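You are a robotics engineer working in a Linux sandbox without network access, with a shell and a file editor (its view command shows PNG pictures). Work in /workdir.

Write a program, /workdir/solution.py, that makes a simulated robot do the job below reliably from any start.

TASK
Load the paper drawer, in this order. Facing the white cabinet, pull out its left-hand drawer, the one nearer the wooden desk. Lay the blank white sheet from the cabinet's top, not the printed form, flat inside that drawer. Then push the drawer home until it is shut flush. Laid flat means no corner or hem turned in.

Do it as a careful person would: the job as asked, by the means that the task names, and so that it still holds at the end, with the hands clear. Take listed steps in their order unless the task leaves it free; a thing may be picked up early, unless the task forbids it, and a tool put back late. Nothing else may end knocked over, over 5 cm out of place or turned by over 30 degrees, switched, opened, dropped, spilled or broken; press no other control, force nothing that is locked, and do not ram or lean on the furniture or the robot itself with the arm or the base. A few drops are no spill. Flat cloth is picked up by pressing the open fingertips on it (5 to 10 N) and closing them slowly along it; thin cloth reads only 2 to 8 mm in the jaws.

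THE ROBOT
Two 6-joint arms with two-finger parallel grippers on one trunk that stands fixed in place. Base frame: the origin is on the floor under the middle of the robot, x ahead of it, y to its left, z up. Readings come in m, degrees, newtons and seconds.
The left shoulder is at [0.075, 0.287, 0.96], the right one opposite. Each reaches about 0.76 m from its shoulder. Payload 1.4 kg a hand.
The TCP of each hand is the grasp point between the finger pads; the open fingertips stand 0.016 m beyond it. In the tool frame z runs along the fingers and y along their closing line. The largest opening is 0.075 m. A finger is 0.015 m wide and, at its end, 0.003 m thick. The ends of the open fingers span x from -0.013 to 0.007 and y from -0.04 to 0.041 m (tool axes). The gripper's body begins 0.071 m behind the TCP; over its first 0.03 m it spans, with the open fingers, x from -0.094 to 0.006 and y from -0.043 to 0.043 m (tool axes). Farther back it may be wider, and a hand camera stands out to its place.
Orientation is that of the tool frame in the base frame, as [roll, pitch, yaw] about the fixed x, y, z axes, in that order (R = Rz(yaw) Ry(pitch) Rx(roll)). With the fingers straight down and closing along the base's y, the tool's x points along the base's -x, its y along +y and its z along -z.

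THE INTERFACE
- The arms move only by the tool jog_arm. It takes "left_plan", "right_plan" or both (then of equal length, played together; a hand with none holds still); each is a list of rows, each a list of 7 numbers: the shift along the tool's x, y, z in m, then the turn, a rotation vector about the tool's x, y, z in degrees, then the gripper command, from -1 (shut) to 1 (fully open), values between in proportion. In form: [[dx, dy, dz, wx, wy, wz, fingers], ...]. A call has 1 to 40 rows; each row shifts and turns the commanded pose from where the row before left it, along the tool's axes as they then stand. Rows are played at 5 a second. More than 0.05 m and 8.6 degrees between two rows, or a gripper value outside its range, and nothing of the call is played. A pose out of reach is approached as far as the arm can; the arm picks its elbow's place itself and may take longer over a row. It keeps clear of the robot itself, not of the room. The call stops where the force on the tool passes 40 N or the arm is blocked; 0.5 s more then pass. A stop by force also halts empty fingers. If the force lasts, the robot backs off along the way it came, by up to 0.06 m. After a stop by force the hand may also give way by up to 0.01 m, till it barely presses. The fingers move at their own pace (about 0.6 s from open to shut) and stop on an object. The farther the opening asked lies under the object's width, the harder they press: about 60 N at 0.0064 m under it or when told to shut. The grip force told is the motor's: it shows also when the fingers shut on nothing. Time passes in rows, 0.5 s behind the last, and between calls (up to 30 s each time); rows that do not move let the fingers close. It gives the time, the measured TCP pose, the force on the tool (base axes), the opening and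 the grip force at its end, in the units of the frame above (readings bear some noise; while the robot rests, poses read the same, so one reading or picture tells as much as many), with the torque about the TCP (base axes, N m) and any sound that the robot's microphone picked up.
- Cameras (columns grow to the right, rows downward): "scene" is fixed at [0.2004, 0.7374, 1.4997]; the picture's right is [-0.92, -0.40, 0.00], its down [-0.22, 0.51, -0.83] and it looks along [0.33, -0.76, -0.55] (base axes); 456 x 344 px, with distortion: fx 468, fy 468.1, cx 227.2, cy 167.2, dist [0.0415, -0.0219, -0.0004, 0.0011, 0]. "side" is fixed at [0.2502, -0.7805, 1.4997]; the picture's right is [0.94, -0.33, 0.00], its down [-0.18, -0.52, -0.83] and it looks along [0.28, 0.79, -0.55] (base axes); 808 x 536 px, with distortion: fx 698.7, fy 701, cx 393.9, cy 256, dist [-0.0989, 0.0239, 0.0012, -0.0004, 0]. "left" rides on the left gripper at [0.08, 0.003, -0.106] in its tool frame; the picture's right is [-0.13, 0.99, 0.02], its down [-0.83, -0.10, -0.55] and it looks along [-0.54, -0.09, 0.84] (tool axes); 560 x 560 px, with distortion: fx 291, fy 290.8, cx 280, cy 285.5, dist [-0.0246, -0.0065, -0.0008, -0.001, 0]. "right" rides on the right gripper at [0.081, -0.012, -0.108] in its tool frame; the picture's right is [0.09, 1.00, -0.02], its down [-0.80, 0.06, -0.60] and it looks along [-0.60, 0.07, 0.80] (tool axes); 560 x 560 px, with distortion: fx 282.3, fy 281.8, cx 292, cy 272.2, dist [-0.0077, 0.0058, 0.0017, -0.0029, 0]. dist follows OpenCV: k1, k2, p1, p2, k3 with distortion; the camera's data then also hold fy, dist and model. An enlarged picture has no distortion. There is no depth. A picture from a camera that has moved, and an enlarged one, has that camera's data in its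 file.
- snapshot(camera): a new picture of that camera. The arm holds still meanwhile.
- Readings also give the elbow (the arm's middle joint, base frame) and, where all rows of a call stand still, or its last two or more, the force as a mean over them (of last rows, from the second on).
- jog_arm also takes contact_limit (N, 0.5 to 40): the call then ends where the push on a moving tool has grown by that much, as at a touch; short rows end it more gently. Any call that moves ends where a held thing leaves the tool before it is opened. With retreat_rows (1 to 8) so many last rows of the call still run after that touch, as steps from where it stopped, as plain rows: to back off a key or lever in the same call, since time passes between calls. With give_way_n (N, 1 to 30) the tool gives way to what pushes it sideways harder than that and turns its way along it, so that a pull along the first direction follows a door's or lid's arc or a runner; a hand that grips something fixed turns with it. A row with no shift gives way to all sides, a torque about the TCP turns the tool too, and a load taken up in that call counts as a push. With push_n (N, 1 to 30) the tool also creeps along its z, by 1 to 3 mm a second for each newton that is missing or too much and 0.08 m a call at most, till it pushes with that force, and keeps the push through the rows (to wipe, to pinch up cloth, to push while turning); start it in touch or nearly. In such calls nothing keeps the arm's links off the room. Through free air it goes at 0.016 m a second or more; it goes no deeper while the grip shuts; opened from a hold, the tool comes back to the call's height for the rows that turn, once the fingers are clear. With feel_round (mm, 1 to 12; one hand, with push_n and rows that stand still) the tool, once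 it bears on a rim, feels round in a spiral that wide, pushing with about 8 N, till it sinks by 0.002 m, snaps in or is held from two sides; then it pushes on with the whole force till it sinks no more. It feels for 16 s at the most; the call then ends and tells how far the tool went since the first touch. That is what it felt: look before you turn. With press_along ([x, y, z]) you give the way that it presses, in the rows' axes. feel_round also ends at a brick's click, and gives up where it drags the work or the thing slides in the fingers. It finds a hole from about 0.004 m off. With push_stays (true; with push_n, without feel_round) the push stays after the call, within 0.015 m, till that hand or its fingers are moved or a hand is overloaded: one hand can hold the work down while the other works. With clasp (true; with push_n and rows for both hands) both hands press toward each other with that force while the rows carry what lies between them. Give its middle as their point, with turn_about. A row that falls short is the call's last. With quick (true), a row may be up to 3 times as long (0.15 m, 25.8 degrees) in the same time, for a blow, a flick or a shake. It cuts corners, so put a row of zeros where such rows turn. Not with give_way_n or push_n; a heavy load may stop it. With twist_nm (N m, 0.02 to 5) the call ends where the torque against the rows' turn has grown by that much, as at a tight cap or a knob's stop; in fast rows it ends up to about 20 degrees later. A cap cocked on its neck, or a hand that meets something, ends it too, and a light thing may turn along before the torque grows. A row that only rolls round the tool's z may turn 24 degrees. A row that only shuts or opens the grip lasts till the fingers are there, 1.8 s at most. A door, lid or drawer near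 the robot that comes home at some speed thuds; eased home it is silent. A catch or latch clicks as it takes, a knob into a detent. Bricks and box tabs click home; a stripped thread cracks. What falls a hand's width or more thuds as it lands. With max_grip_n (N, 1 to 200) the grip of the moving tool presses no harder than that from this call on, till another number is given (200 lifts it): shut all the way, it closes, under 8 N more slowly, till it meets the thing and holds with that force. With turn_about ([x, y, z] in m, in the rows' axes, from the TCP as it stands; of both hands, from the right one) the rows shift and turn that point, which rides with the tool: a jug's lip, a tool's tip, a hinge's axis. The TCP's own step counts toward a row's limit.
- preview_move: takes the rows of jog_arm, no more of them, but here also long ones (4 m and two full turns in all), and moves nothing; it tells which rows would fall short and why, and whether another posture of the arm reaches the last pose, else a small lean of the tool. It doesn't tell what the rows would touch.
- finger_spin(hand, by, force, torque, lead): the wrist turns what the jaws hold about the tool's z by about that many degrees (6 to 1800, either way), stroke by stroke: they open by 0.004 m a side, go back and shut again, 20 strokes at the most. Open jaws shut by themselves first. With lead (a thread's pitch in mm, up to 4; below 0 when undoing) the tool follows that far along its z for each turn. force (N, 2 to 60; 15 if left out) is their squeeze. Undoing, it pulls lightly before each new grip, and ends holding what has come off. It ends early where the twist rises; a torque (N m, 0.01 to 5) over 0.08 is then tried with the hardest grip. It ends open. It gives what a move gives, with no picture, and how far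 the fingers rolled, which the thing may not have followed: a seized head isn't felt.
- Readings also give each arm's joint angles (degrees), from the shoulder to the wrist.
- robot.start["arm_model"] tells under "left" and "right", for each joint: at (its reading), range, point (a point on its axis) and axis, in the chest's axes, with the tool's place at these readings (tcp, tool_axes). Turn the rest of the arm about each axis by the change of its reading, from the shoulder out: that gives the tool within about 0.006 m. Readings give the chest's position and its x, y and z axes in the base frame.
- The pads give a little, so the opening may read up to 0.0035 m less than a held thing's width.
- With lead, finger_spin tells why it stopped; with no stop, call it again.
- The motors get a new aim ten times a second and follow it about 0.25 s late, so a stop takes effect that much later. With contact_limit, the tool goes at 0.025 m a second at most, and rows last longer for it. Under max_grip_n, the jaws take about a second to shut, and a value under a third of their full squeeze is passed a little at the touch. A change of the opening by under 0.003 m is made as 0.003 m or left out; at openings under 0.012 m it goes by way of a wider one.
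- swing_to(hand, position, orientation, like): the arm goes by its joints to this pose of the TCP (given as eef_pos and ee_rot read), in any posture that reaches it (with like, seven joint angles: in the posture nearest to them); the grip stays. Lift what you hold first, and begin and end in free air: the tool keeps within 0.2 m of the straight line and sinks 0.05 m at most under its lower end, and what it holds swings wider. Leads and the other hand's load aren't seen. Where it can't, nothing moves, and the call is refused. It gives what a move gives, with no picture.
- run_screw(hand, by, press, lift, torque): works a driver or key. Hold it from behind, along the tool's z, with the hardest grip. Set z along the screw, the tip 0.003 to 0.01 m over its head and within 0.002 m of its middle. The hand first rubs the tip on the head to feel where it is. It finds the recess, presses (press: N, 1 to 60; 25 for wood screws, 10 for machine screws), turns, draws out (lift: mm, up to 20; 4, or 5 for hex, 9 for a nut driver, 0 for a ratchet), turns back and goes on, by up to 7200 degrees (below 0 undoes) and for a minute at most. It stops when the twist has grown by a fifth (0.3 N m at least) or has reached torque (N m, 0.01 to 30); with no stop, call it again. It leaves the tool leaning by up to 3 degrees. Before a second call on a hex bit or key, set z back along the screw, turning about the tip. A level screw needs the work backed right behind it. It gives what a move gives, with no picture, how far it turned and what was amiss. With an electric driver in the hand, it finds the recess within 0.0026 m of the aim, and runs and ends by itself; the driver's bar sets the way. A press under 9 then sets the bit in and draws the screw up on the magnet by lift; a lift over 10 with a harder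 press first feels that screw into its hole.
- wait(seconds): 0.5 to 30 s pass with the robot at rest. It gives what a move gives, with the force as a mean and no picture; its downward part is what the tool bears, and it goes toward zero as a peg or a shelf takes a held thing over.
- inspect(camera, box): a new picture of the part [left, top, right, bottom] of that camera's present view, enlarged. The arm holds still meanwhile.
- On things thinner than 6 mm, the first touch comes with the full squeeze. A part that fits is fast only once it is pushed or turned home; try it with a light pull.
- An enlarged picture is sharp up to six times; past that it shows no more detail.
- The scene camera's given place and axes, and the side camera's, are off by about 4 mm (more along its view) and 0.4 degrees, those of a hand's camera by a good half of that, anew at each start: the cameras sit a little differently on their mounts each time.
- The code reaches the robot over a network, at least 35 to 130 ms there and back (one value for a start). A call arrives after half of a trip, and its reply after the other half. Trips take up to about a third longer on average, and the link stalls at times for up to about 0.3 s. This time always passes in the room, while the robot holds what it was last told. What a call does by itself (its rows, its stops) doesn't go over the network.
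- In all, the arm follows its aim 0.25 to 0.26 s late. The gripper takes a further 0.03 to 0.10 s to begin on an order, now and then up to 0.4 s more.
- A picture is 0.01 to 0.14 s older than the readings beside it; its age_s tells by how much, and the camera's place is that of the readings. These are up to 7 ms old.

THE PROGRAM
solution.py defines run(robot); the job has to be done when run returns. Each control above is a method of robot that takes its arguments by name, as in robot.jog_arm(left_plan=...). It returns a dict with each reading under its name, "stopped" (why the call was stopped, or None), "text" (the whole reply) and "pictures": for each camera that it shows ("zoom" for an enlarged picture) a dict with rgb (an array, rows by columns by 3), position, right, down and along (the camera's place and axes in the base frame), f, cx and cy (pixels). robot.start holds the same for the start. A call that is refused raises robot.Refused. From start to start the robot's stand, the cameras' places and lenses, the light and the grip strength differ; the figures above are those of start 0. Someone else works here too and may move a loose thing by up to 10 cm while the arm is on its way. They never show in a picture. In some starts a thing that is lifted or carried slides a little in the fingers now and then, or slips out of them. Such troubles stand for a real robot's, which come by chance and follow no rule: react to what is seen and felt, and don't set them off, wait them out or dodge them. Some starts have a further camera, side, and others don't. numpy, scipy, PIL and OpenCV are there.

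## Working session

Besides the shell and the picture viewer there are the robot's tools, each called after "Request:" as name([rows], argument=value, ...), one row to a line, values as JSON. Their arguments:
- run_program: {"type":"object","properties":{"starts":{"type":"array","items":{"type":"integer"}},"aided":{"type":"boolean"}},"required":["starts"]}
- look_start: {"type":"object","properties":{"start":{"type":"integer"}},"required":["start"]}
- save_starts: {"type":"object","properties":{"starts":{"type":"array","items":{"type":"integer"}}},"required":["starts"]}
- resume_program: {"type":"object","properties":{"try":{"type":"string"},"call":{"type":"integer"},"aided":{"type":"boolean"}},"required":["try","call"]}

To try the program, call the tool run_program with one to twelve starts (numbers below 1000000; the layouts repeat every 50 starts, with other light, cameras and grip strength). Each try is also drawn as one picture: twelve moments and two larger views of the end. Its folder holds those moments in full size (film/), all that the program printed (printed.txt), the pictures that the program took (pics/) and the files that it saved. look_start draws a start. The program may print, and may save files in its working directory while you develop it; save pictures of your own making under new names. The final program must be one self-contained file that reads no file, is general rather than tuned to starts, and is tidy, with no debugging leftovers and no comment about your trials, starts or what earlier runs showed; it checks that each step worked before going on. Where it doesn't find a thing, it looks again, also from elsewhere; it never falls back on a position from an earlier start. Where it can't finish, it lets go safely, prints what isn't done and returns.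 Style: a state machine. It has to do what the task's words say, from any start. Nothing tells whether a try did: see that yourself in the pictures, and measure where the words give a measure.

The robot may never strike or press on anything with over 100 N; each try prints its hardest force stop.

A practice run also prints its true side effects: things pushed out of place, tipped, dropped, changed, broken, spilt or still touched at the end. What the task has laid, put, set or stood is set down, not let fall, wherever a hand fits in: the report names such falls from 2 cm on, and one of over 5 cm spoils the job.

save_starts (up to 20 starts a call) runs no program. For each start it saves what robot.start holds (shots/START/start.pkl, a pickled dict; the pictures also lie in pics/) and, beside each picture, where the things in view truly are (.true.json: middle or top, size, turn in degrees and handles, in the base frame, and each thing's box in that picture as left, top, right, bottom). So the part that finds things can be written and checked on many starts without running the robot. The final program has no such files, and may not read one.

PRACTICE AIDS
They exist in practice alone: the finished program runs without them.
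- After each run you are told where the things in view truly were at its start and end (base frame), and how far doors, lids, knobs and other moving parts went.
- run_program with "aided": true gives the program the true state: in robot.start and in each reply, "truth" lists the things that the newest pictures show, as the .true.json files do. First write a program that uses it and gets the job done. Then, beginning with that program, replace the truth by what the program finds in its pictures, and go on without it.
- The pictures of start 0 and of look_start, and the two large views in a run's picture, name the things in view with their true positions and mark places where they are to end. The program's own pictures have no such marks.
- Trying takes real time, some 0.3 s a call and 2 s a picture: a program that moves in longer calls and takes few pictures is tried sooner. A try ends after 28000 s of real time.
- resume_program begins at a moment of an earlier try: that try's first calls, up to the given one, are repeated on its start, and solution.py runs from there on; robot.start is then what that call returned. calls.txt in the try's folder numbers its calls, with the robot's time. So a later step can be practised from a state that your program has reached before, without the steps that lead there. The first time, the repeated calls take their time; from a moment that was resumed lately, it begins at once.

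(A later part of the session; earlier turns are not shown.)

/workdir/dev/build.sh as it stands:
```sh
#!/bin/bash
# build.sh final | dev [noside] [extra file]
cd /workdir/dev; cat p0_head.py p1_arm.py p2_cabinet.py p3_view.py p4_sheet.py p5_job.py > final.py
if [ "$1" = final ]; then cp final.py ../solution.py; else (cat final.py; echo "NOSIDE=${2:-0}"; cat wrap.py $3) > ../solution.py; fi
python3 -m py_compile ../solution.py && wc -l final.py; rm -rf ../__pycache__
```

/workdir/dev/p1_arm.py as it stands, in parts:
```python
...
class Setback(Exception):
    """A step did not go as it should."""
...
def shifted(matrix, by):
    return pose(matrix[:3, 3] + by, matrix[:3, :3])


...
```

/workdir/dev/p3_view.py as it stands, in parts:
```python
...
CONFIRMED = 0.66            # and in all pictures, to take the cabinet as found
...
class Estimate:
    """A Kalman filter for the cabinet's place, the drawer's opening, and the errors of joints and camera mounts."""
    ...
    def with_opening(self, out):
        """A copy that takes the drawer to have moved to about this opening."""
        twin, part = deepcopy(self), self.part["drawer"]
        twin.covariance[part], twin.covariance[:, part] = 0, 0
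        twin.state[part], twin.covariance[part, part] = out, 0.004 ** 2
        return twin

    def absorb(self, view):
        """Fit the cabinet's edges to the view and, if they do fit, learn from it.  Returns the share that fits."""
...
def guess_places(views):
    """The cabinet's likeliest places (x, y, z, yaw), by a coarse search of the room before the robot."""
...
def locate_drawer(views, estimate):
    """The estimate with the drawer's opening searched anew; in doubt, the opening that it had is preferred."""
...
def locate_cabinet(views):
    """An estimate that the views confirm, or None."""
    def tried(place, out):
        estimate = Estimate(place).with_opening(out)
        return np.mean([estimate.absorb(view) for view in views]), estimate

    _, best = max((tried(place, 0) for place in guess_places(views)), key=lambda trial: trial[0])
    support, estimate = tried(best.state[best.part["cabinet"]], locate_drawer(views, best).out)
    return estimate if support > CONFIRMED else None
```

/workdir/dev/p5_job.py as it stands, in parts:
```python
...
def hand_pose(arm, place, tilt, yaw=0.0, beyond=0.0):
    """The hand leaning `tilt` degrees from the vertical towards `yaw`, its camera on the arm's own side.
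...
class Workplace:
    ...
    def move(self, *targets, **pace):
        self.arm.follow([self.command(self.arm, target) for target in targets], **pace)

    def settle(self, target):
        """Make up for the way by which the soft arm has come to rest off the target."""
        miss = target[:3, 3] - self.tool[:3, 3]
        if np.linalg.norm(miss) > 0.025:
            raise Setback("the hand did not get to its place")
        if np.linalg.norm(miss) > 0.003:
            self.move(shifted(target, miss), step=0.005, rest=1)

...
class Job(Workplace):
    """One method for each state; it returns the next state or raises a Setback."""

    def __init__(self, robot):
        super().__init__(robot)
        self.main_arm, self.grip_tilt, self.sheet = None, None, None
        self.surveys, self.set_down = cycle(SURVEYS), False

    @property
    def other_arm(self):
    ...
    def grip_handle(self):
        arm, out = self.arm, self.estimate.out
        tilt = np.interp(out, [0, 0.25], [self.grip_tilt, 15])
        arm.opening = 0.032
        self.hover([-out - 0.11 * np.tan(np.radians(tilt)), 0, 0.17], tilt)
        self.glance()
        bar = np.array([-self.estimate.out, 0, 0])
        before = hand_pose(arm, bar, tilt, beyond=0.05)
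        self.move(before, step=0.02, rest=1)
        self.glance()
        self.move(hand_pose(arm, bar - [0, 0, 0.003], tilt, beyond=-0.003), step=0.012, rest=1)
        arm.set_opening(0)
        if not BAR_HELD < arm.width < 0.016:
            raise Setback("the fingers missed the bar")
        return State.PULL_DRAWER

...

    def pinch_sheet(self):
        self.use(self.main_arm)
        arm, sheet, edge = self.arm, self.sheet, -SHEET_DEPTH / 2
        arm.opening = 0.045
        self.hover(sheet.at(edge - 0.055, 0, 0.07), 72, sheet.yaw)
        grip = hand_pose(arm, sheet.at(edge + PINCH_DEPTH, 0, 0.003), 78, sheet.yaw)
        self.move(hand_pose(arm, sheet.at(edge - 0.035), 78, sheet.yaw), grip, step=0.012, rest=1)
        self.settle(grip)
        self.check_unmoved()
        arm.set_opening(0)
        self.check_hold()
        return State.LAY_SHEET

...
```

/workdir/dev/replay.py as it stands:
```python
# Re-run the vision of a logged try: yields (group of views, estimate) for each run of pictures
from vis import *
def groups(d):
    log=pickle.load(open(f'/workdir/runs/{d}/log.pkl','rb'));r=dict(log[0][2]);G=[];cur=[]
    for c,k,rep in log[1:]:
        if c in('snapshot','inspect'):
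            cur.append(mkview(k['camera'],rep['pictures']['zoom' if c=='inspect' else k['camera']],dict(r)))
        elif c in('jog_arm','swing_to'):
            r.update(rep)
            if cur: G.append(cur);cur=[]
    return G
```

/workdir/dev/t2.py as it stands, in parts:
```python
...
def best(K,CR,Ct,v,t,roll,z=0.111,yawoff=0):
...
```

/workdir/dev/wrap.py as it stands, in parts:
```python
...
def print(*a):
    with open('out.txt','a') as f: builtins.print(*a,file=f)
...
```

```bash
cd /workdir && cat dev/t21.py; grep -n "PULL_DRAWER" -A 22 runs/028_start47/out.txt | cut -c1-170; grep -n "PUSH_DRAWER" -A 8 runs/028_start47/out.txt | cut -c1-170
```

```text
from replay import *
ims=[]
for d in sys.argv[2:]:
    for v in groups(d)[int(sys.argv[1])][:3]: ims.append(cv2.resize((v.rgb*1.3).clip(0,255).astype(np.uint8)[...,::-1],None,fx=460/v.size.max(),fy=460/v.size.max()))
tile(ims,3)
57:PULL_DRAWER
58-   113.0 l [-0.116 -0.002 -0.002] tilt 31 q [ 51.  52.  97.  15. 114. -42.] F [ 9. -1. -3.] 0.009  
59-   TRUE [[0.071, -0.151, 0.116], [0.282, -0.138, 0.112], [0.263, 0.159, 0.112], [0.053, 0.145, 0.116]] 1.0 0.1309
60-   114.2 l [-0.145 -0.001 -0.002] tilt 29 q [ 53.  49. 101.  16. 113. -38.] F [ 7.  1. -2.] 0.009  
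61-   TRUE [[0.071, -0.151, 0.116], [0.282, -0.138, 0.112], [0.263, 0.159, 0.112], [0.053, 0.145, 0.116]] 1.0 0.159
62-   116.3 l [-0.223  0.001 -0.   ] tilt 25 q [ 62.  44. 109.  19. 113. -28.] F [ 8. -2. -3.] 0.009  
63-   TRUE [[0.071, -0.151, 0.116], [0.282, -0.138, 0.112], [0.263, 0.159, 0.112], [0.053, 0.145, 0.116]] 1.0 0.2359
64-   117.6 l [-0.256  0.002  0.001] tilt 23 q [ 66.  42. 112.  21. 112. -24.] F [ 7. -1. -3.] 0.0088  
65-   TRUE [[0.071, -0.151, 0.116], [0.282, -0.138, 0.112], [0.263, 0.159, 0.112], [0.053, 0.145, 0.116]] 1.0 0.2696
66-   118.7 l [-0.271  0.003  0.001] tilt 22 q [ 67.  42. 112.  22. 111. -22.] F [ 7. -1. -2.] 0.0088  
67-   TRUE [[0.071, -0.151, 0.116], [0.282, -0.138, 0.112], [0.263, 0.159, 0.112], [0.053, 0.145, 0.116]] 1.0 0.2839
68-   119.9 l [-0.269  0.002  0.   ] tilt 23 q [ 67.  42. 112.  22. 112. -22.] F [ 0. -1. -0.] 0.0088  
69-   121.5 l [-0.269  0.002  0.   ] tilt 23 q [ 67.  42. 112.  22. 112. -22.] F [ 1. -2.  0.] 0.0278  
70-   124.3 l [-0.269  0.005  0.186] tilt 22 q [ 67.  20.  97.  60. 112. -22.] F [-0.  1. -3.] 0.0278  
71-CHECK_OPEN
72-   126.0 l [-0.131  0.03   0.262] tilt 25 q [ 48.  25.  74.  68. 109. -43.] F [ 1. -2.  1.] 0.0278  
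73-   look right 0.60 left 0.76 scene 0.63 out 0.2697
74-FIND_SHEET
75-   138.6 l [-0.094  0.096  0.394] tilt 35 q [27. 22. 46. 81. 90. -0.] F [-6.  3. -7.] 0.0278  
76-   look right 0.69 left 0.66 scene 0.72 out 0.2694
77-   sheet [0.169 0.004 0.113] yaw 3.6 score 0.89
78-SLIDE_SHEET
79-   146.2 l [0.132 0.009 0.21 ] tilt 57 q [ 29.  49.  68.  11.  94. -86.] F [0. 1. 2.] 0.0  
113:PUSH_DRAWER
114-   206.1 l [-0.272 -0.002  0.173] tilt 18 q [ 66.  20.  98.  58. 106. -23.] F [ 1. -3.  1.] 0.0  
115-   208.1 l [-0.273 -0.004  0.064] tilt 18 q [ 66.  31. 110.  36. 106. -23.] F [-1. -1.  2.] 0.0  
116-   213.7 l [-0.01   0.001  0.039] tilt 67 q [ 43.  57. 112. -49. 115. -78.] F [-9.  1.  4.] 0.0  
117-   TRUE [[0.111, -0.153, -0.055], [0.32, -0.15, -0.059], [0.317, 0.147, -0.059], [0.107, 0.144, -0.055]] 1.0 0.0464
118-   214.8 l [-0.005  0.001  0.038] tilt 67 q [ 43.  57. 110. -48. 115. -78.] F [-8.  3.  2.] 0.0  
119-   TRUE [[0.115, -0.153, -0.055], [0.325, -0.15, -0.059], [0.321, 0.147, -0.059], [0.111, 0.144, -0.055]] 1.0 0.0418
120-   216.0 l [-0.002  0.001  0.038] tilt 67 q [ 43.  58. 110. -48. 114. -78.] F [-8.  2.  2.] 0.0  
121-   TRUE [[0.119, -0.153, -0.055], [0.329, -0.15, -0.059], [0.325, 0.147, -0.059], [0.115, 0.144, -0.055]] 1.0 0.0382
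```

```bash
cd /workdir/dev && cat > t24.py <<'E'
from replay import *
for d,gi in (('028_start47',None),('028_start48',None),('028_start8',None)):
    G=groups(d)
    idx=[i for i,g in enumerate(G) if len(g)==3 and tuple(g[0].size)==(560,560) and tuple(g[2].size)==tuple(G[0][2].size)]
    print(d,idx)
    E0=locate_cabinet(G[idx[0]]);print(' shut',E0.state[:5])
    V=G[idx[1]]
    def tried(place,out):
        e=Estimate(place).with_opening(out)
        return np.mean([e.absorb(v) for v in V]),e
    for p in guess_places(V):
        s,e=tried(p,0);o=locate_drawer(V,e).out
        s2,e2=tried(e.state[:4],o)
        s3,e3=tried(e2.state[:4],locate_drawer(V,e2).out)
        print('  ',p,'%.2f'%s,e.state[:5],'%.3f %.2f'%(o,s2),e2.state[:5],'%.2f'%s3,e3.state[:5])
    o=locate_drawer(V,E0).out;s,e=tried(E0.state[:4],o);print('  true',o,s,e.state[:5])
E
python3 t24.py
```

```text
028_start47 [0, 4]
 shut [0.536 0.017 0.74  0.    0.   ]
   [0.428 0.036 0.744 0.   ] 0.64 [0.489 0.017 0.739 0.027 0.   ] 0.024 0.73 [ 0.533  0.012  0.737 -0.     0.021] 0.85 [0.527 0.01  0.733 0.009 0.124]
   [0.428 0.1   0.744 0.   ] 0.58 [ 0.486  0.106  0.745  0.027 -0.   ] 0.044 0.71 [0.51  0.055 0.749 0.043 0.045] 0.71 [0.524 0.03  0.745 0.012 0.045]
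   [0.54  0.036 0.744 0.   ] 0.75 [ 0.523  0.021  0.742  0.015 -0.   ] 0.112 0.81 [0.527 0.01  0.735 0.008 0.11 ] 0.85 [0.527 0.008 0.732 0.009 0.124]
   [ 0.428 -0.044  0.744  0.   ] 0.55 [ 0.486 -0.036  0.746  0.023  0.   ] 0.060 0.70 [ 0.53  -0.005  0.738  0.005  0.064] 0.84 [0.527 0.007 0.733 0.009 0.124]
  true 0.124 0.8465205338358416 [0.527 0.01  0.734 0.009 0.124]
028_start48 [0, 4]
 shut [ 0.547 -0.005  0.744 -0.023 -0.   ]
   [ 0.556 -0.012  0.744  0.   ] 0.81 [ 0.548 -0.008  0.744 -0.022 -0.   ] 0.176 0.92 [ 0.547 -0.017  0.742 -0.02   0.175] 0.92 [ 0.547 -0.017  0.741 -0.019  0.174]
   [0.556 0.052 0.744 0.   ] 0.81 [ 0.549 -0.001  0.745 -0.023 -0.   ] 0.176 0.92 [ 0.547 -0.016  0.743 -0.02   0.175] 0.92 [ 0.547 -0.017  0.742 -0.019  0.174]
   [0.556 0.196 0.744 0.   ] 0.53 [ 0.551  0.195  0.743 -0.025 -0.   ] 0.176 0.57 [ 0.551  0.193  0.742 -0.025  0.176] 0.57 [ 0.552  0.195  0.741 -0.026  0.176]
   [ 0.572  0.036  0.744 -0.15 ] 0.79 [ 0.548 -0.002  0.745 -0.033 -0.   ] 0.176 0.92 [ 0.548 -0.005  0.745 -0.026  0.175] 0.92 [ 0.547 -0.016  0.743 -0.02   0.174]
  true 0.176 0.92548802876517 [ 0.548 -0.005  0.745 -0.026  0.175]
028_start8 [0, 4]
 shut [ 0.571 -0.112  0.738 -0.69  -0.001]
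   [ 0.588 -0.076  0.744 -0.65 ] 0.66 [ 0.576 -0.108  0.744 -0.688  0.003] 0.100 0.85 [ 0.574 -0.11   0.741 -0.691  0.101] 0.86 [ 0.575 -0.11   0.739 -0.692  0.102]
   [ 0.556 -0.14   0.744 -0.65 ] 0.66 [ 0.569 -0.117  0.746 -0.686  0.004] 0.100 0.85 [ 0.573 -0.111  0.742 -0.69   0.101] 0.86 [ 0.574 -0.11   0.739 -0.692  0.102]
   [ 0.684  0.068  0.744 -0.6  ] 0.41 [ 0.684  0.068  0.744 -0.6    0.   ] 0.024 0.48 [ 0.684  0.068  0.744 -0.6    0.024] 0.48 [ 0.684  0.068  0.744 -0.6    0.024]
   [ 0.636 -0.012  0.744 -0.65 ] 0.54 [ 0.631 -0.033  0.744 -0.682  0.001] 0.108 0.74 [ 0.597 -0.081  0.744 -0.702  0.104] 0.85 [ 0.578 -0.104  0.741 -0.692  0.102]
  true 0.1 0.8603821778215198 [ 0.574 -0.111  0.738 -0.692  0.102]
```

```bash
cd /workdir/dev && python3 - <<'E'
import re
s=open('p3_view.py').read()
old='''    _, best = max((tried(place, 0) for place in guess_places(views)), key=lambda trial: trial[0])
    support, estimate = tried(best.state[best.part["cabinet"]], locate_drawer(views, best).out)
    return estimate if support > CONFIRMED else None
'''
new='''    support, estimate = max((tried(place, 0) for place in guess_places(views)), key=lambda trial: trial[0])
    for _ in range(2):
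        support, estimate = tried(estimate.state[estimate.part["cabinet"]], locate_drawer(views, estimate).out)
    return estimate if support > CONFIRMED else None
'''
assert old in s
open('p3_view.py','w').write(s.replace(old,new))
s=open('p5_job.py').read()
for a,b in [('''        before = hand_pose(arm, bar, tilt, beyond=0.05)
        self.move(before, step=0.02, rest=1)
''','''        self.move(hand_pose(arm, bar, tilt, beyond=0.05), step=0.02, rest=1)
'''),
('''    """One method for each state; it returns the next state or raises a Setback."""''','''    """The states and their helpers.  A state's method returns the next state or raises a Setback."""'''),
('''    def pinch_sheet(self):
''','''    def pinch_sheet(self):
        """Take the overhang by its faces, a little above the top's level, so as not to crease it on the edge."""
'''),
('''        self.settle(grip)
''','''        self.settle(shifted(grip, [0, 0, 0.004]))
''')]:
    assert a in s,a
    s=s.replace(a,b)
open('p5_job.py','w').write(s)
E
cat t22.py; echo ------; cat t23.py; ./build.sh dev 1
```

```text
from vis import *
from multiprocessing import Pool
def one(s):
    st,th=load(s)
    try: R,t,yaw=cabT(th)
    except KeyError: return None
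    E=Estimate(np.r_[t,yaw]);V={c:mkview(c,st['pictures'][c],st) for c in('side','scene') if c in st['pictures']}
    sup=[E.absorb(v) for v in V.values()]
    v=list(V.values())[0];S=Sheet(np.array([.167,.0038,TOP]),3.6,0)
    ys=np.linspace(-.13,.13,60);xs=np.linspace(-.04,.09,30)
    def samp(d):
        P=np.array([S.at(.105+d,y) for y in ys]+[S.at(x,k*(.1485+d)) for x in xs for k in(-1,1)])
        return look_up(blurred(v.colour,1.2),v.project(P)[None])[0]@TINTS
    c=np.median(samp(-.008)-samp(.008),0)
    sh=sheet_on_top([V['scene']],0)
    return s,np.linalg.norm(c),c,sh.score,np.abs(sh.corners()-S.corners()).max(),np.array(sup),np.percentile(v.rgb,[50,97])
cv2.setNumThreads(1)
with Pool(2) as p: R=[r for r in p.map(one,sorted(int(x) for x in os.listdir('/workdir/shots'))) if r]
print(len(R),'no side:',[r[0] for r in R if len(r[5])<2])
f=lambda r:print(r[0],'%.3f'%r[1],r[2],'score %.2f err %.3f'%r[3:5],r[5],r[6])
for r in sorted(R,key=lambda r:r[1])[:12]: f(r)
print()
for r in sorted(R,key=lambda r:r[3])[:8]: f(r)
print()
for r in sorted(R,key=lambda r:r[5].mean())[:6]: f(r)
print()
for r in sorted(R,key=lambda r:r[6][1])[:3]+sorted(R,key=lambda r:r[6][1])[-3:]: f(r)
------
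from replay import *
import re
from multiprocessing import Pool
def one(d):
    log=pickle.load(open(f'/workdir/runs/{d}/log.pkl','rb'));r=dict(log[0][2]);V=[]
    for c,k,rep in log[1:8]:
        if c=='snapshot': V.append(mkview(k['camera'],rep['pictures'][k['camera']],dict(r)))
        elif c=='jog_arm': r.update(rep)
    E=locate_cabinet(V);old=np.array(re.search(r'place \[(.*?)\]',open(f'/workdir/runs/{d}/out.txt').read())[1].split(),float)
    return '%s:%s'%(d[9:],'None' if E is None else '%.0f/%.0f'%(1e3*E.out,1e3*np.abs(E.state[:3]-old[:3]).max()))
cv2.setNumThreads(1)
D=[x.split('/')[-1] for n in('016','018','026') for x in glob.glob(f'/workdir/runs/{n}*')]
with Pool(2) as p: print(*p.map(one,D))
1070 final.py
```

```bash
cd /workdir/dev && time python3 t23.py
```

```text
3:0/1 8:-1/1 6:-0/0 14:0/0 16:-0/0 45:-0/0 31:-0/0 38:0/0 42:0/1 35:0/0 46:0/0 19:1/1 58:-0/1 15:-2/0 66:0/0 22:0/0 21:-1/1 59:-1/0 24:-0/1 23:0/0 82:0/1 20:-2/0 599:0/0 503:1/0 558:-1/1 568:0/0 522:0/0 588:0/1 519:0/0 572:-1/1
real	6m52.553s
user	12m28.962s
sys	0m32.359s
```

Request:
run_program(starts=[158,159,166,182,156,165,172,188], aided=true)

```text
start 158: the program ran to its end; ended at 194 s after 82 calls; force stops 0; side effects: none; picture: runs/029_start158/film.png
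truly, at the start (base frame, m): left cabinet drawer middle [0.728, -0.238, 0.718], slid to 0.0 (shut 0.0, open 0.33); blank sheet middle [0.704, -0.213, 0.852], its own corners [[0.532, -0.272, 0.855], [0.702, -0.395, 0.852], [0.877, -0.155, 0.852], [0.707, -0.031, 0.855]], 100% lying open; right cabinet drawer middle [0.441, -0.585, 0.718], slid to 0.0 (shut 0.0, open 0.33)
truly, at the end (base frame, m): left cabinet drawer middle [0.728, -0.238, 0.718], slid to -0.0 (shut 0.0, open 0.33); blank sheet middle [0.774, -0.27, 0.681], its own corners [[0.6, -0.321, 0.684], [0.764, -0.452, 0.681], [0.949, -0.219, 0.681], [0.784, -0.089, 0.684]], 100% lying open
truly, parts that move: left cabinet drawer slides from 0 (shut) to 330 (open) mm: 0 at the start, 0 to 283.2 on the way, -0 at the end; right cabinet drawer slides from 0 (shut) to 330 (open) mm: 0 at the start, 0 to 0 on the way, 0 at the end; left cabinet door turns from 0 (shut) to 100 (open) degrees: 0 at the start, 0 to 0 on the way, 0 at the end

start 159: the program ran to its end; ended at 192 s after 80 calls; force stops 0; side effects: none; picture: runs/029_start159/film.png
truly, at the start (base frame, m): left cabinet drawer middle [0.761, -0.248, 0.73], slid to 0.0 (shut 0.0, open 0.33); blank sheet middle [0.738, -0.223, 0.864], its own corners [[0.564, -0.275, 0.867], [0.728, -0.405, 0.864], [0.913, -0.172, 0.864], [0.748, -0.042, 0.867]], 100% lying open; right cabinet drawer middle [0.46, -0.584, 0.73], slid to 0.0 (shut 0.0, open 0.33)
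truly, at the end (base frame, m): left cabinet drawer middle [0.761, -0.248, 0.73], slid to 0.0 (shut 0.0, open 0.33); blank sheet middle [0.808, -0.29, 0.693], its own corners [[0.63, -0.331, 0.696], [0.786, -0.471, 0.693], [0.985, -0.25, 0.693], [0.829, -0.11, 0.696]], 100% lying open
truly, parts that move: left cabinet drawer slides from 0 (shut) to 330 (open) mm: 0 at the start, 0 to 284.9 on the way, 0 at the end; right cabinet drawer slides from 0 (shut) to 330 (open) mm: 0 at the start, 0 to 0 on the way, 0 at the end; left cabinet door turns from 0 (shut) to 100 (open) degrees: 0 at the start, 0 to 0 on the way, 0 at the end

start 166: the program ran to its end; ended at 198 s after 80 calls; force stops 0; side effects: none; picture: runs/029_start166/film.png
truly, at the start (base frame, m): left cabinet drawer middle [0.747, -0.226, 0.726], slid to 0.0 (shut 0.0, open 0.33); blank sheet middle [0.723, -0.202, 0.86], its own corners [[0.552, -0.265, 0.863], [0.725, -0.384, 0.86], [0.894, -0.14, 0.86], [0.721, -0.02, 0.863]], 100% lying open
truly, at the end (base frame, m): left cabinet drawer middle [0.747, -0.226, 0.726], slid to -0.0 (shut 0.0, open 0.33); blank sheet middle [0.796, -0.261, 0.689], its own corners [[0.623, -0.315, 0.692], [0.789, -0.443, 0.689], [0.97, -0.208, 0.689], [0.804, -0.08, 0.692]], 100% lying open
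truly, parts that move: left cabinet drawer slides from 0 (shut) to 330 (open) mm: 0 at the start, 0 to 287.3 on the way, -0 at the end; left cabinet door turns from 0 (shut) to 100 (open) degrees: 0 at the start, 0 to 0 on the way, 0 at the end

start 182: the program ran to its end; ended at 190 s after 80 calls; force stops 0; side effects: none; picture: runs/029_start182/film.png
truly, at the start (base frame, m): left cabinet drawer middle [0.744, -0.255, 0.719], slid to 0.0 (shut 0.0, open 0.33); blank sheet middle [0.72, -0.231, 0.852], its own corners [[0.55, -0.293, 0.856], [0.722, -0.413, 0.852], [0.891, -0.169, 0.852], [0.719, -0.049, 0.856]], 100% lying open
truly, at the end (base frame, m): left cabinet drawer middle [0.744, -0.255, 0.719], slid to 0.0 (shut 0.0, open 0.33); blank sheet middle [0.795, -0.29, 0.681], its own corners [[0.621, -0.343, 0.685], [0.786, -0.472, 0.681], [0.969, -0.238, 0.681], [0.804, -0.109, 0.685]], 100% lying open
truly, parts that move: left cabinet drawer slides from 0 (shut) to 330 (open) mm: 0 at the start, 0 to 287.3 on the way, 0 at the end; left cabinet door turns from 0 (shut) to 100 (open) degrees: 0 at the start, 0 to 0 on the way, 0 at the end

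start 156: the program ran to its end; ended at 181 s after 79 calls; force stops 0; side effects: none; picture: runs/029_start156/film.png
truly, at the start (base frame, m): left cabinet drawer middle [0.808, 0.039, 0.725], slid to 0.0 (shut 0.0, open 0.33); blank sheet middle [0.774, 0.04, 0.859], its own corners [[0.69, -0.121, 0.862], [0.898, -0.093, 0.858], [0.858, 0.201, 0.858], [0.651, 0.173, 0.862]], 100% lying open
truly, at the end (base frame, m): left cabinet drawer middle [0.808, 0.039, 0.725], slid to 0.0 (shut 0.0, open 0.33); blank sheet middle [0.867, 0.046, 0.688], its own corners [[0.776, -0.111, 0.691], [0.985, -0.092, 0.687], [0.958, 0.203, 0.687], [0.749, 0.185, 0.691]], 100% lying open
truly, parts that move: left cabinet drawer slides from 0 (shut) to 330 (open) mm: 0 at the start, 0 to 282.2 on the way, 0 at the end; left cabinet door turns from 0 (shut) to 100 (open) degrees: 0 at the start, 0 to 0 on the way, 0 at the end

start 165: the program ran to its end; ended at 178 s after 78 calls; force stops 0; side effects: none; picture: runs/029_start165/film.png
truly, at the start (base frame, m): left cabinet drawer middle [0.743, -0.023, 0.726], slid to 0.0 (shut 0.0, open 0.33); blank sheet middle [0.71, -0.017, 0.859], its own corners [[0.606, -0.166, 0.862], [0.815, -0.165, 0.859], [0.814, 0.132, 0.859], [0.604, 0.131, 0.862]], 100% lying open
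truly, at the end (base frame, m): left cabinet drawer middle [0.743, -0.023, 0.726], slid to 0.0001 (shut 0.0, open 0.33); blank sheet middle [0.799, -0.019, 0.688], its own corners [[0.692, -0.166, 0.691], [0.902, -0.169, 0.688], [0.906, 0.128, 0.688], [0.696, 0.131, 0.691]], 100% lying open
truly, parts that move: left cabinet drawer slides from 0 (shut) to 330 (open) mm: 0 at the start, 0 to 263.3 on the way, 0.1 at the end; left cabinet door turns from 0 (shut) to 100 (open) degrees: 0 at the start, 0 to 0 on the way, 0 at the end

start 172: the program ran to its end; ended at 173 s after 82 calls; force stops 0; side effects: none; picture: runs/029_start172/film.png
truly, at the start (base frame, m): left cabinet drawer middle [0.723, 0.041, 0.732], slid to 0.0 (shut 0.0, open 0.33); blank sheet middle [0.689, 0.044, 0.866], its own corners [[0.598, -0.114, 0.869], [0.807, -0.094, 0.866], [0.779, 0.201, 0.866], [0.57, 0.181, 0.869]], 100% lying open
truly, at the end (base frame, m): left cabinet drawer middle [0.722, 0.041, 0.732], slid to 0.0005 (shut 0.0, open 0.33); blank sheet middle [0.781, 0.046, 0.695], its own corners [[0.684, -0.108, 0.698], [0.894, -0.096, 0.695], [0.877, 0.2, 0.695], [0.668, 0.189, 0.698]], 100% lying open
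truly, parts that move: left cabinet drawer slides from 0 (shut) to 330 (open) mm: 0 at the start, 0 to 254.6 on the way, 0.5 at the end; left cabinet door turns from 0 (shut) to 100 (open) degrees: 0 at the start, 0 to 0 on the way, 0 at the end

start 188: the program ran to its end; ended at 178 s after 81 calls; force stops 0; side effects: none; picture: runs/029_start188/film.png
truly, at the start (base frame, m): left cabinet drawer middle [0.739, 0.048, 0.718], slid to 0.0 (shut 0.0, open 0.33); blank sheet middle [0.705, 0.051, 0.852], its own corners [[0.616, -0.108, 0.855], [0.825, -0.086, 0.852], [0.794, 0.209, 0.852], [0.585, 0.187, 0.855]], 100% lying open
truly, at the end (base frame, m): left cabinet drawer middle [0.739, 0.048, 0.718], slid to -0.0 (shut 0.0, open 0.33); blank sheet middle [0.792, 0.05, 0.681], its own corners [[0.695, -0.104, 0.684], [0.905, -0.093, 0.681], [0.89, 0.203, 0.681], [0.68, 0.193, 0.684]], 100% lying open
truly, parts that move: left cabinet drawer slides from 0 (shut) to 330 (open) mm: 0 at the start, 0 to 287.3 on the way, -0 at the end; left cabinet door turns from 0 (shut) to 100 (open) degrees: 0 at the start, 0 to 0 on the way, 0 at the end
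```

```bash
cd /workdir && python3 dev/summ.py 029 && dev/build.sh final && grep -n -i -E "truth|open\(|pickle|debug|todo|inject|start [0-9]|trial run|earlier" solution.py; awk 'length>120' solution.py | wc -l; python3 -m pyflakes solution.py 2>&1 | head; tail -25 solution.py
```

```text
156 CoGPofSfNLlHs srv 0.89 out 0.2846 -0.0001 sc 1.18 1.00 1.20 0.92 1.29 F G9 P18 S11 L6 H20 Done: th cpu 67
158 CoGPofSfNLlHs srv 0.76 out 0.2838 0.0009 sc 1.35 1.09 1.45 1.15 1.18 F G8 P18 S8 L6 H19 Done: th cpu 72
159 CoGPofSfNLlHs srv 0.79 out 0.2854 0.0009 sc 1.30 1.16 1.40 1.13 1.32 F G9 P13 S6 L7 H28 Done: th cpu 72
165 CoGPofSfNLlHs srv 0.82 out 0.2633 0.0007 sc 1.22 1.05 1.30 1.23 1.11 F G7 P24 S6 L5 H10 Done: th cpu 71
166 CoGPofSfNLlHs srv 0.74 out 0.2878 0.0006 sc 0.97 0.74 1.06 0.99 1.17 F G13 P14 S10 L7 H18 Done: th cpu 71
172 CoGPofSfNLlHs srv 0.85 out 0.2564 0.0003 sc 1.27 1.22 1.25 1.16 1.23 F G5 P11 S5 L6 H10 Done: th cpu 65
182 CoGPofSfNLlHs srv 0.76 out 0.2879 0.0007 sc 1.12 1.02 1.14 1.01 1.18 F G11 P13 S7 L7 H29 Done: th cpu 71
188 CoGPofSfNLlHs srv 0.84 out 0.2905 0.0003 sc 1.10 1.08 1.16 0.99 1.04 F G7 P19 S9 L5 H13 Done: th cpu 67
1070 final.py
836:    def check_open(self):
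0
python3.13: No module named pyflakes
    State.CENTRE_SHEET: (Job.centre_sheet, 3, State.CHECK_LAID),
    State.PUSH_DRAWER: (Job.push_drawer, 3, State.CHECK_SHUT),
    State.CHECK_SHUT: (Job.check_shut, 4, State.CHECK_SHUT),
}


def run(robot):
    job, state, visits = Job(robot), State.FIND_CABINET, Counter()
    while state is not State.DONE and visits[state] < MACHINE[state][1]:
        step, _, after_setback = MACHINE[state]
        visits[state] += 1
        try:
            state = step(job)
        except (Setback, robot.Refused) as trouble:
            print(f"Could not {state.value}: {trouble}.")
            state = after_setback
            with suppress(Setback, robot.Refused):
                job.let_go()
    with suppress(Setback, robot.Refused):
        job.let_go()
        job.use(None)
    if state is State.DONE:
        print("Done: the blank sheet lies flat in the left drawer, and the drawer is shut.")
    else:
        print(f"Not done: could not {state.value}, nor do what comes after it.")
```

Request:
run_program(starts=[1201,2356,3408,4459,5513,6617,7724,8832,9935,10040,11144,12249])

```text
start 1201: the program ran to its end; ended at 206 s after 90 calls; force stops 0; side effects: none; picture: runs/030_start1201/film.png
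truly, at the start (base frame, m): left cabinet drawer middle [0.743, -0.035, 0.716], slid to 0.0 (shut 0.0, open 0.33); blank sheet middle [0.71, -0.029, 0.85], its own corners [[0.607, -0.179, 0.853], [0.817, -0.176, 0.849], [0.813, 0.121, 0.849], [0.603, 0.118, 0.853]], 100% lying open
truly, at the end (base frame, m): left cabinet drawer middle [0.743, -0.035, 0.716], slid to 0.0 (shut 0.0, open 0.33); blank sheet middle [0.802, -0.038, 0.679], its own corners [[0.69, -0.182, 0.682], [0.9, -0.191, 0.678], [0.913, 0.106, 0.678], [0.703, 0.115, 0.682]], 100% lying open
truly, parts that move: left cabinet drawer slides from 0 (shut) to 330 (open) mm: 0 at the start, 0 to 284.4 on the way, 0 at the end; left cabinet door turns from 0 (shut) to 100 (open) degrees: 0 at the start, 0 to 0 on the way, 0 at the end
Done: the blank sheet lies flat in the left drawer, and the drawer is shut.

start 2356: the program ran to its end; ended at 199 s after 88 calls; force stops 0; side effects: none; picture: runs/030_start2356/film.png
truly, at the start (base frame, m): left cabinet drawer middle [0.808, 0.038, 0.725], slid to 0.0 (shut 0.0, open 0.33); blank sheet middle [0.774, 0.04, 0.859], its own corners [[0.69, -0.121, 0.862], [0.898, -0.093, 0.858], [0.858, 0.201, 0.858], [0.651, 0.173, 0.862]], 100% lying open
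truly, at the end (base frame, m): left cabinet drawer middle [0.808, 0.038, 0.725], slid to -0.0 (shut 0.0, open 0.33); blank sheet middle [0.866, 0.049, 0.688], its own corners [[0.776, -0.11, 0.691], [0.985, -0.089, 0.687], [0.956, 0.207, 0.687], [0.747, 0.186, 0.691]], 100% lying open
truly, parts that move: left cabinet drawer slides from 0 (shut) to 330 (open) mm: 0 at the start, 0 to 279.4 on the way, -0 at the end; left cabinet door turns from 0 (shut) to 100 (open) degrees: 0 at the start, 0 to 0 on the way, 0 at the end
Done: the blank sheet lies flat in the left drawer, and the drawer is shut.

start 3408: the program ran to its end; ended at 219 s after 90 calls; force stops 0; side effects: none; picture: runs/030_start3408/film.png
truly, at the start (base frame, m): left cabinet drawer middle [0.728, -0.238, 0.718], slid to 0.0 (shut 0.0, open 0.33); blank sheet middle [0.704, -0.213, 0.852], its own corners [[0.532, -0.272, 0.855], [0.702, -0.395, 0.852], [0.877, -0.155, 0.852], [0.707, -0.031, 0.855]], 100% lying open; right cabinet drawer middle [0.441, -0.585, 0.718], slid to 0.0 (shut 0.0, open 0.33)
truly, at the end (base frame, m): left cabinet drawer middle [0.728, -0.238, 0.718], slid to 0.0 (shut 0.0, open 0.33); blank sheet middle [0.777, -0.274, 0.681], its own corners [[0.602, -0.323, 0.684], [0.765, -0.455, 0.681], [0.952, -0.225, 0.681], [0.79, -0.092, 0.684]], 100% lying open
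truly, parts that move: left cabinet drawer slides from 0 (shut) to 330 (open) mm: 0 at the start, 0 to 283.2 on the way, 0 at the end; right cabinet drawer slides from 0 (shut) to 330 (open) mm: 0 at the start, 0 to 0 on the way, 0 at the end; left cabinet door turns from 0 (shut) to 100 (open) degrees: 0 at the start, 0 to 0 on the way, 0 at the end
Done: the blank sheet lies flat in the left drawer, and the drawer is shut.

start 4459: the program ran to its end; ended at 209 s after 89 calls; force stops 0; side effects: none; picture: runs/030_start4459/film.png
truly, at the start (base frame, m): left cabinet drawer middle [0.761, -0.248, 0.73], slid to 0.0 (shut 0.0, open 0.33); blank sheet middle [0.738, -0.223, 0.864], its own corners [[0.564, -0.275, 0.867], [0.728, -0.405, 0.864], [0.913, -0.172, 0.864], [0.748, -0.042, 0.867]], 100% lying open
truly, at the end (base frame, m): left cabinet drawer middle [0.761, -0.248, 0.73], slid to 0.0 (shut 0.0, open 0.33); blank sheet middle [0.811, -0.281, 0.693], its own corners [[0.634, -0.326, 0.696], [0.794, -0.462, 0.693], [0.987, -0.236, 0.693], [0.827, -0.1, 0.696]], 100% lying open
truly, parts that move: left cabinet drawer slides from 0 (shut) to 330 (open) mm: 0 at the start, 0 to 284.4 on the way, 0 at the end; left cabinet door turns from 0 (shut) to 100 (open) degrees: 0 at the start, 0 to 0 on the way, 0 at the end
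Done: the blank sheet lies flat in the left drawer, and the drawer is shut.

start 5513: the program ran to its end; ended at 198 s after 91 calls; force stops 0; side effects: none; picture: runs/030_start5513/film.png
truly, at the start (base frame, m): left cabinet drawer middle [0.714, -0.008, 0.715], slid to 0.0 (shut 0.0, open 0.33); blank sheet middle [0.68, -0.004, 0.849], its own corners [[0.584, -0.159, 0.852], [0.794, -0.146, 0.849], [0.775, 0.15, 0.849], [0.566, 0.137, 0.852]], 100% lying open
truly, at the end (base frame, m): left cabinet drawer middle [0.714, -0.008, 0.715], slid to -0.0 (shut 0.0, open 0.33); blank sheet middle [0.772, -0.004, 0.678], its own corners [[0.671, -0.155, 0.681], [0.88, -0.149, 0.678], [0.872, 0.147, 0.678], [0.663, 0.142, 0.681]], 100% lying open
truly, parts that move: left cabinet drawer slides from 0 (shut) to 330 (open) mm: 0 at the start, 0 to 251.1 on the way, -0 at the end; left cabinet door turns from 0 (shut) to 100 (open) degrees: 0 at the start, 0 to 0 on the way, 0 at the end
Done: the blank sheet lies flat in the left drawer, and the drawer is shut.

start 6617: the program ran to its end; ended at 207 s after 93 calls; force stops 0; side effects: none; picture: runs/030_start6617/film.png
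truly, at the start (base frame, m): left cabinet drawer middle [0.7, -0.002, 0.715], slid to 0.0 (shut 0.0, open 0.33); blank sheet middle [0.666, 0.001, 0.848], its own corners [[0.573, -0.155, 0.851], [0.782, -0.138, 0.848], [0.759, 0.158, 0.848], [0.549, 0.141, 0.852]], 100% lying open
truly, at the end (base frame, m): left cabinet drawer middle [0.7, -0.002, 0.715], slid to 0.0 (shut 0.0, open 0.33); blank sheet middle [0.758, 0.004, 0.677], its own corners [[0.66, -0.149, 0.68], [0.869, -0.14, 0.677], [0.857, 0.157, 0.677], [0.647, 0.148, 0.68]], 100% lying open
truly, parts that move: left cabinet drawer slides from 0 (shut) to 330 (open) mm: 0 at the start, 0 to 234.4 on the way, 0 at the end; left cabinet door turns from 0 (shut) to 100 (open) degrees: 0 at the start, 0 to 0 on the way, 0 at the end
Done: the blank sheet lies flat in the left drawer, and the drawer is shut.

start 7724: the program ran to its end; ended at 209 s after 91 calls; force stops 0; side effects: none; picture: runs/030_start7724/film.png
truly, at the start (base frame, m): left cabinet drawer middle [0.747, 0.024, 0.72], slid to 0.0 (shut 0.0, open 0.33); blank sheet middle [0.713, 0.027, 0.854], its own corners [[0.619, -0.128, 0.857], [0.828, -0.113, 0.853], [0.807, 0.183, 0.853], [0.598, 0.168, 0.857]], 100% lying open
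truly, at the end (base frame, m): left cabinet drawer middle [0.747, 0.024, 0.72], slid to 0.0 (shut 0.0, open 0.33); blank sheet middle [0.806, 0.029, 0.683], its own corners [[0.705, -0.122, 0.686], [0.915, -0.117, 0.682], [0.907, 0.18, 0.682], [0.697, 0.174, 0.686]], 100% lying open
truly, parts that move: left cabinet drawer slides from 0 (shut) to 330 (open) mm: 0 at the start, 0 to 284.7 on the way, 0 at the end; left cabinet door turns from 0 (shut) to 100 (open) degrees: 0 at the start, 0 to 0 on the way, 0 at the end
Done: the blank sheet lies flat in the left drawer, and the drawer is shut.

start 8832: the program ran to its end; ended at 210 s after 90 calls; force stops 0; side effects: none; picture: runs/030_start8832/film.png
truly, at the start (base frame, m): left cabinet drawer middle [0.744, -0.255, 0.719], slid to 0.0 (shut 0.0, open 0.33); blank sheet middle [0.72, -0.231, 0.852], its own corners [[0.55, -0.293, 0.856], [0.722, -0.413, 0.852], [0.891, -0.169, 0.852], [0.719, -0.049, 0.856]], 100% lying open
truly, at the end (base frame, m): left cabinet drawer middle [0.744, -0.255, 0.719], slid to 0.0 (shut 0.0, open 0.33); blank sheet middle [0.791, -0.293, 0.681], its own corners [[0.618, -0.346, 0.685], [0.783, -0.475, 0.681], [0.966, -0.241, 0.681], [0.8, -0.112, 0.685]], 100% lying open
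truly, parts that move: left cabinet drawer slides from 0 (shut) to 330 (open) mm: 0 at the start, 0 to 286.1 on the way, 0 at the end; left cabinet door turns from 0 (shut) to 100 (open) degrees: 0 at the start, 0 to 0 on the way, 0 at the end
Done: the blank sheet lies flat in the left drawer, and the drawer is shut.

start 9935: the program ran to its end; ended at 202 s after 92 calls; force stops 0; side effects: none; picture: runs/030_start9935/film.png
truly, at the start (base frame, m): left cabinet drawer middle [0.716, 0.004, 0.723], slid to 0.0 (shut 0.0, open 0.33); blank sheet middle [0.682, 0.006, 0.857], its own corners [[0.594, -0.153, 0.86], [0.803, -0.13, 0.856], [0.77, 0.166, 0.856], [0.562, 0.143, 0.86]], 100% lying open
truly, at the end (base frame, m): left cabinet drawer middle [0.716, 0.004, 0.723], slid to -0.0 (shut 0.0, open 0.33); blank sheet middle [0.775, 0.011, 0.686], its own corners [[0.68, -0.144, 0.689], [0.889, -0.131, 0.685], [0.87, 0.166, 0.685], [0.661, 0.152, 0.689]], 100% lying open
truly, parts that move: left cabinet drawer slides from 0 (shut) to 330 (open) mm: 0 at the start, 0 to 254.5 on the way, -0 at the end; left cabinet door turns from 0 (shut) to 100 (open) degrees: 0 at the start, 0 to 0 on the way, 0 at the end
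Done: the blank sheet lies flat in the left drawer, and the drawer is shut.

start 10040: the program ran to its end; ended at 199 s after 89 calls; force stops 0; side effects: none; picture: runs/030_start10040/film.png
truly, at the start (base frame, m): left cabinet drawer middle [0.747, 0.038, 0.714], slid to 0.0 (shut 0.0, open 0.33); blank sheet middle [0.713, 0.041, 0.848], its own corners [[0.622, -0.116, 0.851], [0.831, -0.098, 0.847], [0.805, 0.198, 0.847], [0.596, 0.179, 0.851]], 100% lying open
truly, at the end (base frame, m): left cabinet drawer middle [0.747, 0.038, 0.714], slid to 0.0 (shut 0.0, open 0.33); blank sheet middle [0.805, 0.043, 0.677], its own corners [[0.708, -0.111, 0.68], [0.918, -0.1, 0.676], [0.901, 0.197, 0.676], [0.692, 0.185, 0.68]], 100% lying open
truly, parts that move: left cabinet drawer slides from 0 (shut) to 330 (open) mm: 0 at the start, 0 to 284.5 on the way, 0 at the end; left cabinet door turns from 0 (shut) to 100 (open) degrees: 0 at the start, 0 to 0 on the way, 0 at the end
Done: the blank sheet lies flat in the left drawer, and the drawer is shut.

start 11144: the program ran to its end; ended at 196 s after 90 calls; force stops 0; side effects: none; picture: runs/030_start11144/film.png
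truly, at the start (base frame, m): left cabinet drawer middle [0.703, -0.019, 0.73], slid to 0.0 (shut 0.0, open 0.33); blank sheet middle [0.67, -0.011, 0.864], its own corners [[0.557, -0.154, 0.867], [0.766, -0.165, 0.863], [0.782, 0.132, 0.863], [0.573, 0.143, 0.867]], 100% lying open
truly, at the end (base frame, m): left cabinet drawer middle [0.703, -0.019, 0.73], slid to 0.0 (shut 0.0, open 0.33); blank sheet middle [0.754, -0.011, 0.693], its own corners [[0.645, -0.156, 0.696], [0.855, -0.163, 0.692], [0.863, 0.134, 0.692], [0.653, 0.14, 0.696]], 100% lying open
truly, parts that move: left cabinet drawer slides from 0 (shut) to 330 (open) mm: 0 at the start, 0 to 233.7 on the way, 0 at the end; left cabinet door turns from 0 (shut) to 100 (open) degrees: 0 at the start, 0 to 0 on the way, 0 at the end
Done: the blank sheet lies flat in the left drawer, and the drawer is shut.

start 12249: the program ran to its end; ended at 200 s after 89 calls; force stops 0; side effects: none; picture: runs/030_start12249/film.png
truly, at the start (base frame, m): left cabinet drawer middle [0.747, 0.004, 0.732], slid to 0.0 (shut 0.0, open 0.33); blank sheet middle [0.714, 0.009, 0.866], its own corners [[0.617, -0.145, 0.869], [0.826, -0.134, 0.866], [0.811, 0.162, 0.866], [0.601, 0.151, 0.869]], 100% lying open
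truly, at the end (base frame, m): left cabinet drawer middle [0.747, 0.004, 0.732], slid to 0.0 (shut 0.0, open 0.33); blank sheet middle [0.807, 0.007, 0.695], its own corners [[0.704, -0.143, 0.698], [0.914, -0.14, 0.695], [0.909, 0.157, 0.695], [0.7, 0.154, 0.698]], 100% lying open
truly, parts that move: left cabinet drawer slides from 0 (shut) to 330 (open) mm: 0 at the start, 0 to 283.7 on the way, 0 at the end; left cabinet door turns from 0 (shut) to 100 (open) degrees: 0 at the start, 0 to 0 on the way, 0 at the end
Done: the blank sheet lies flat in the left drawer, and the drawer is shut.
```

View /workdir/runs/030_start8832/film.png

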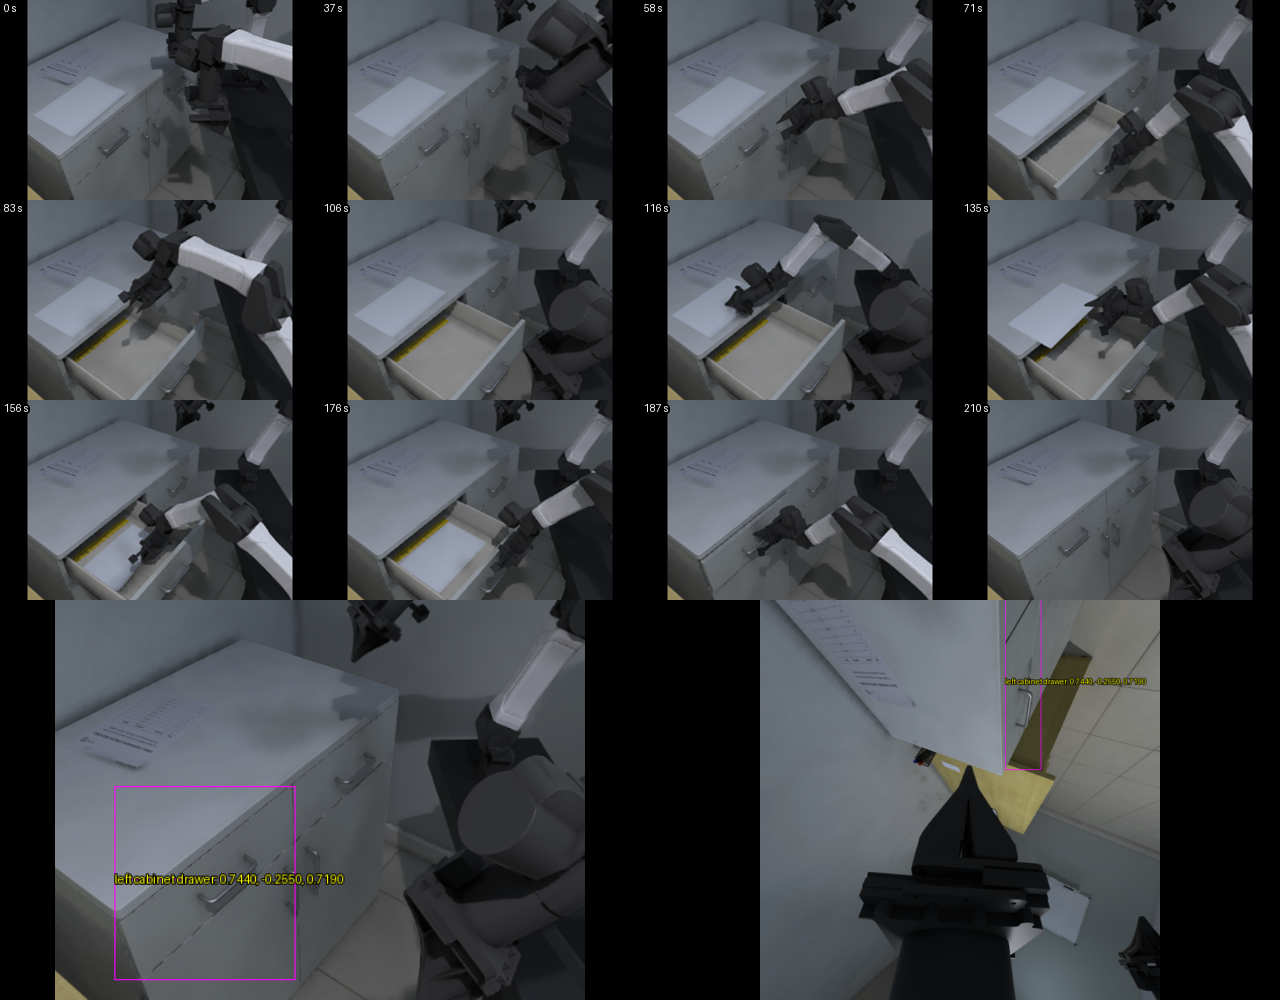

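```bash
cd /workdir && cat runs/030_*/printed.txt | sort | uniq -c; grep -il thud runs/030_*/calls.txt; head -3 runs/030_start8832/calls.txt | cut -c1-200; cmp solution.py dev/final.py && echo same
```

```text
     12 Done: the blank sheet lies flat in the left drawer, and the drawer is shut.
1 2.5 s jog_arm
2 4.2 s jog_arm
3 4.3 s snapshot
same
```

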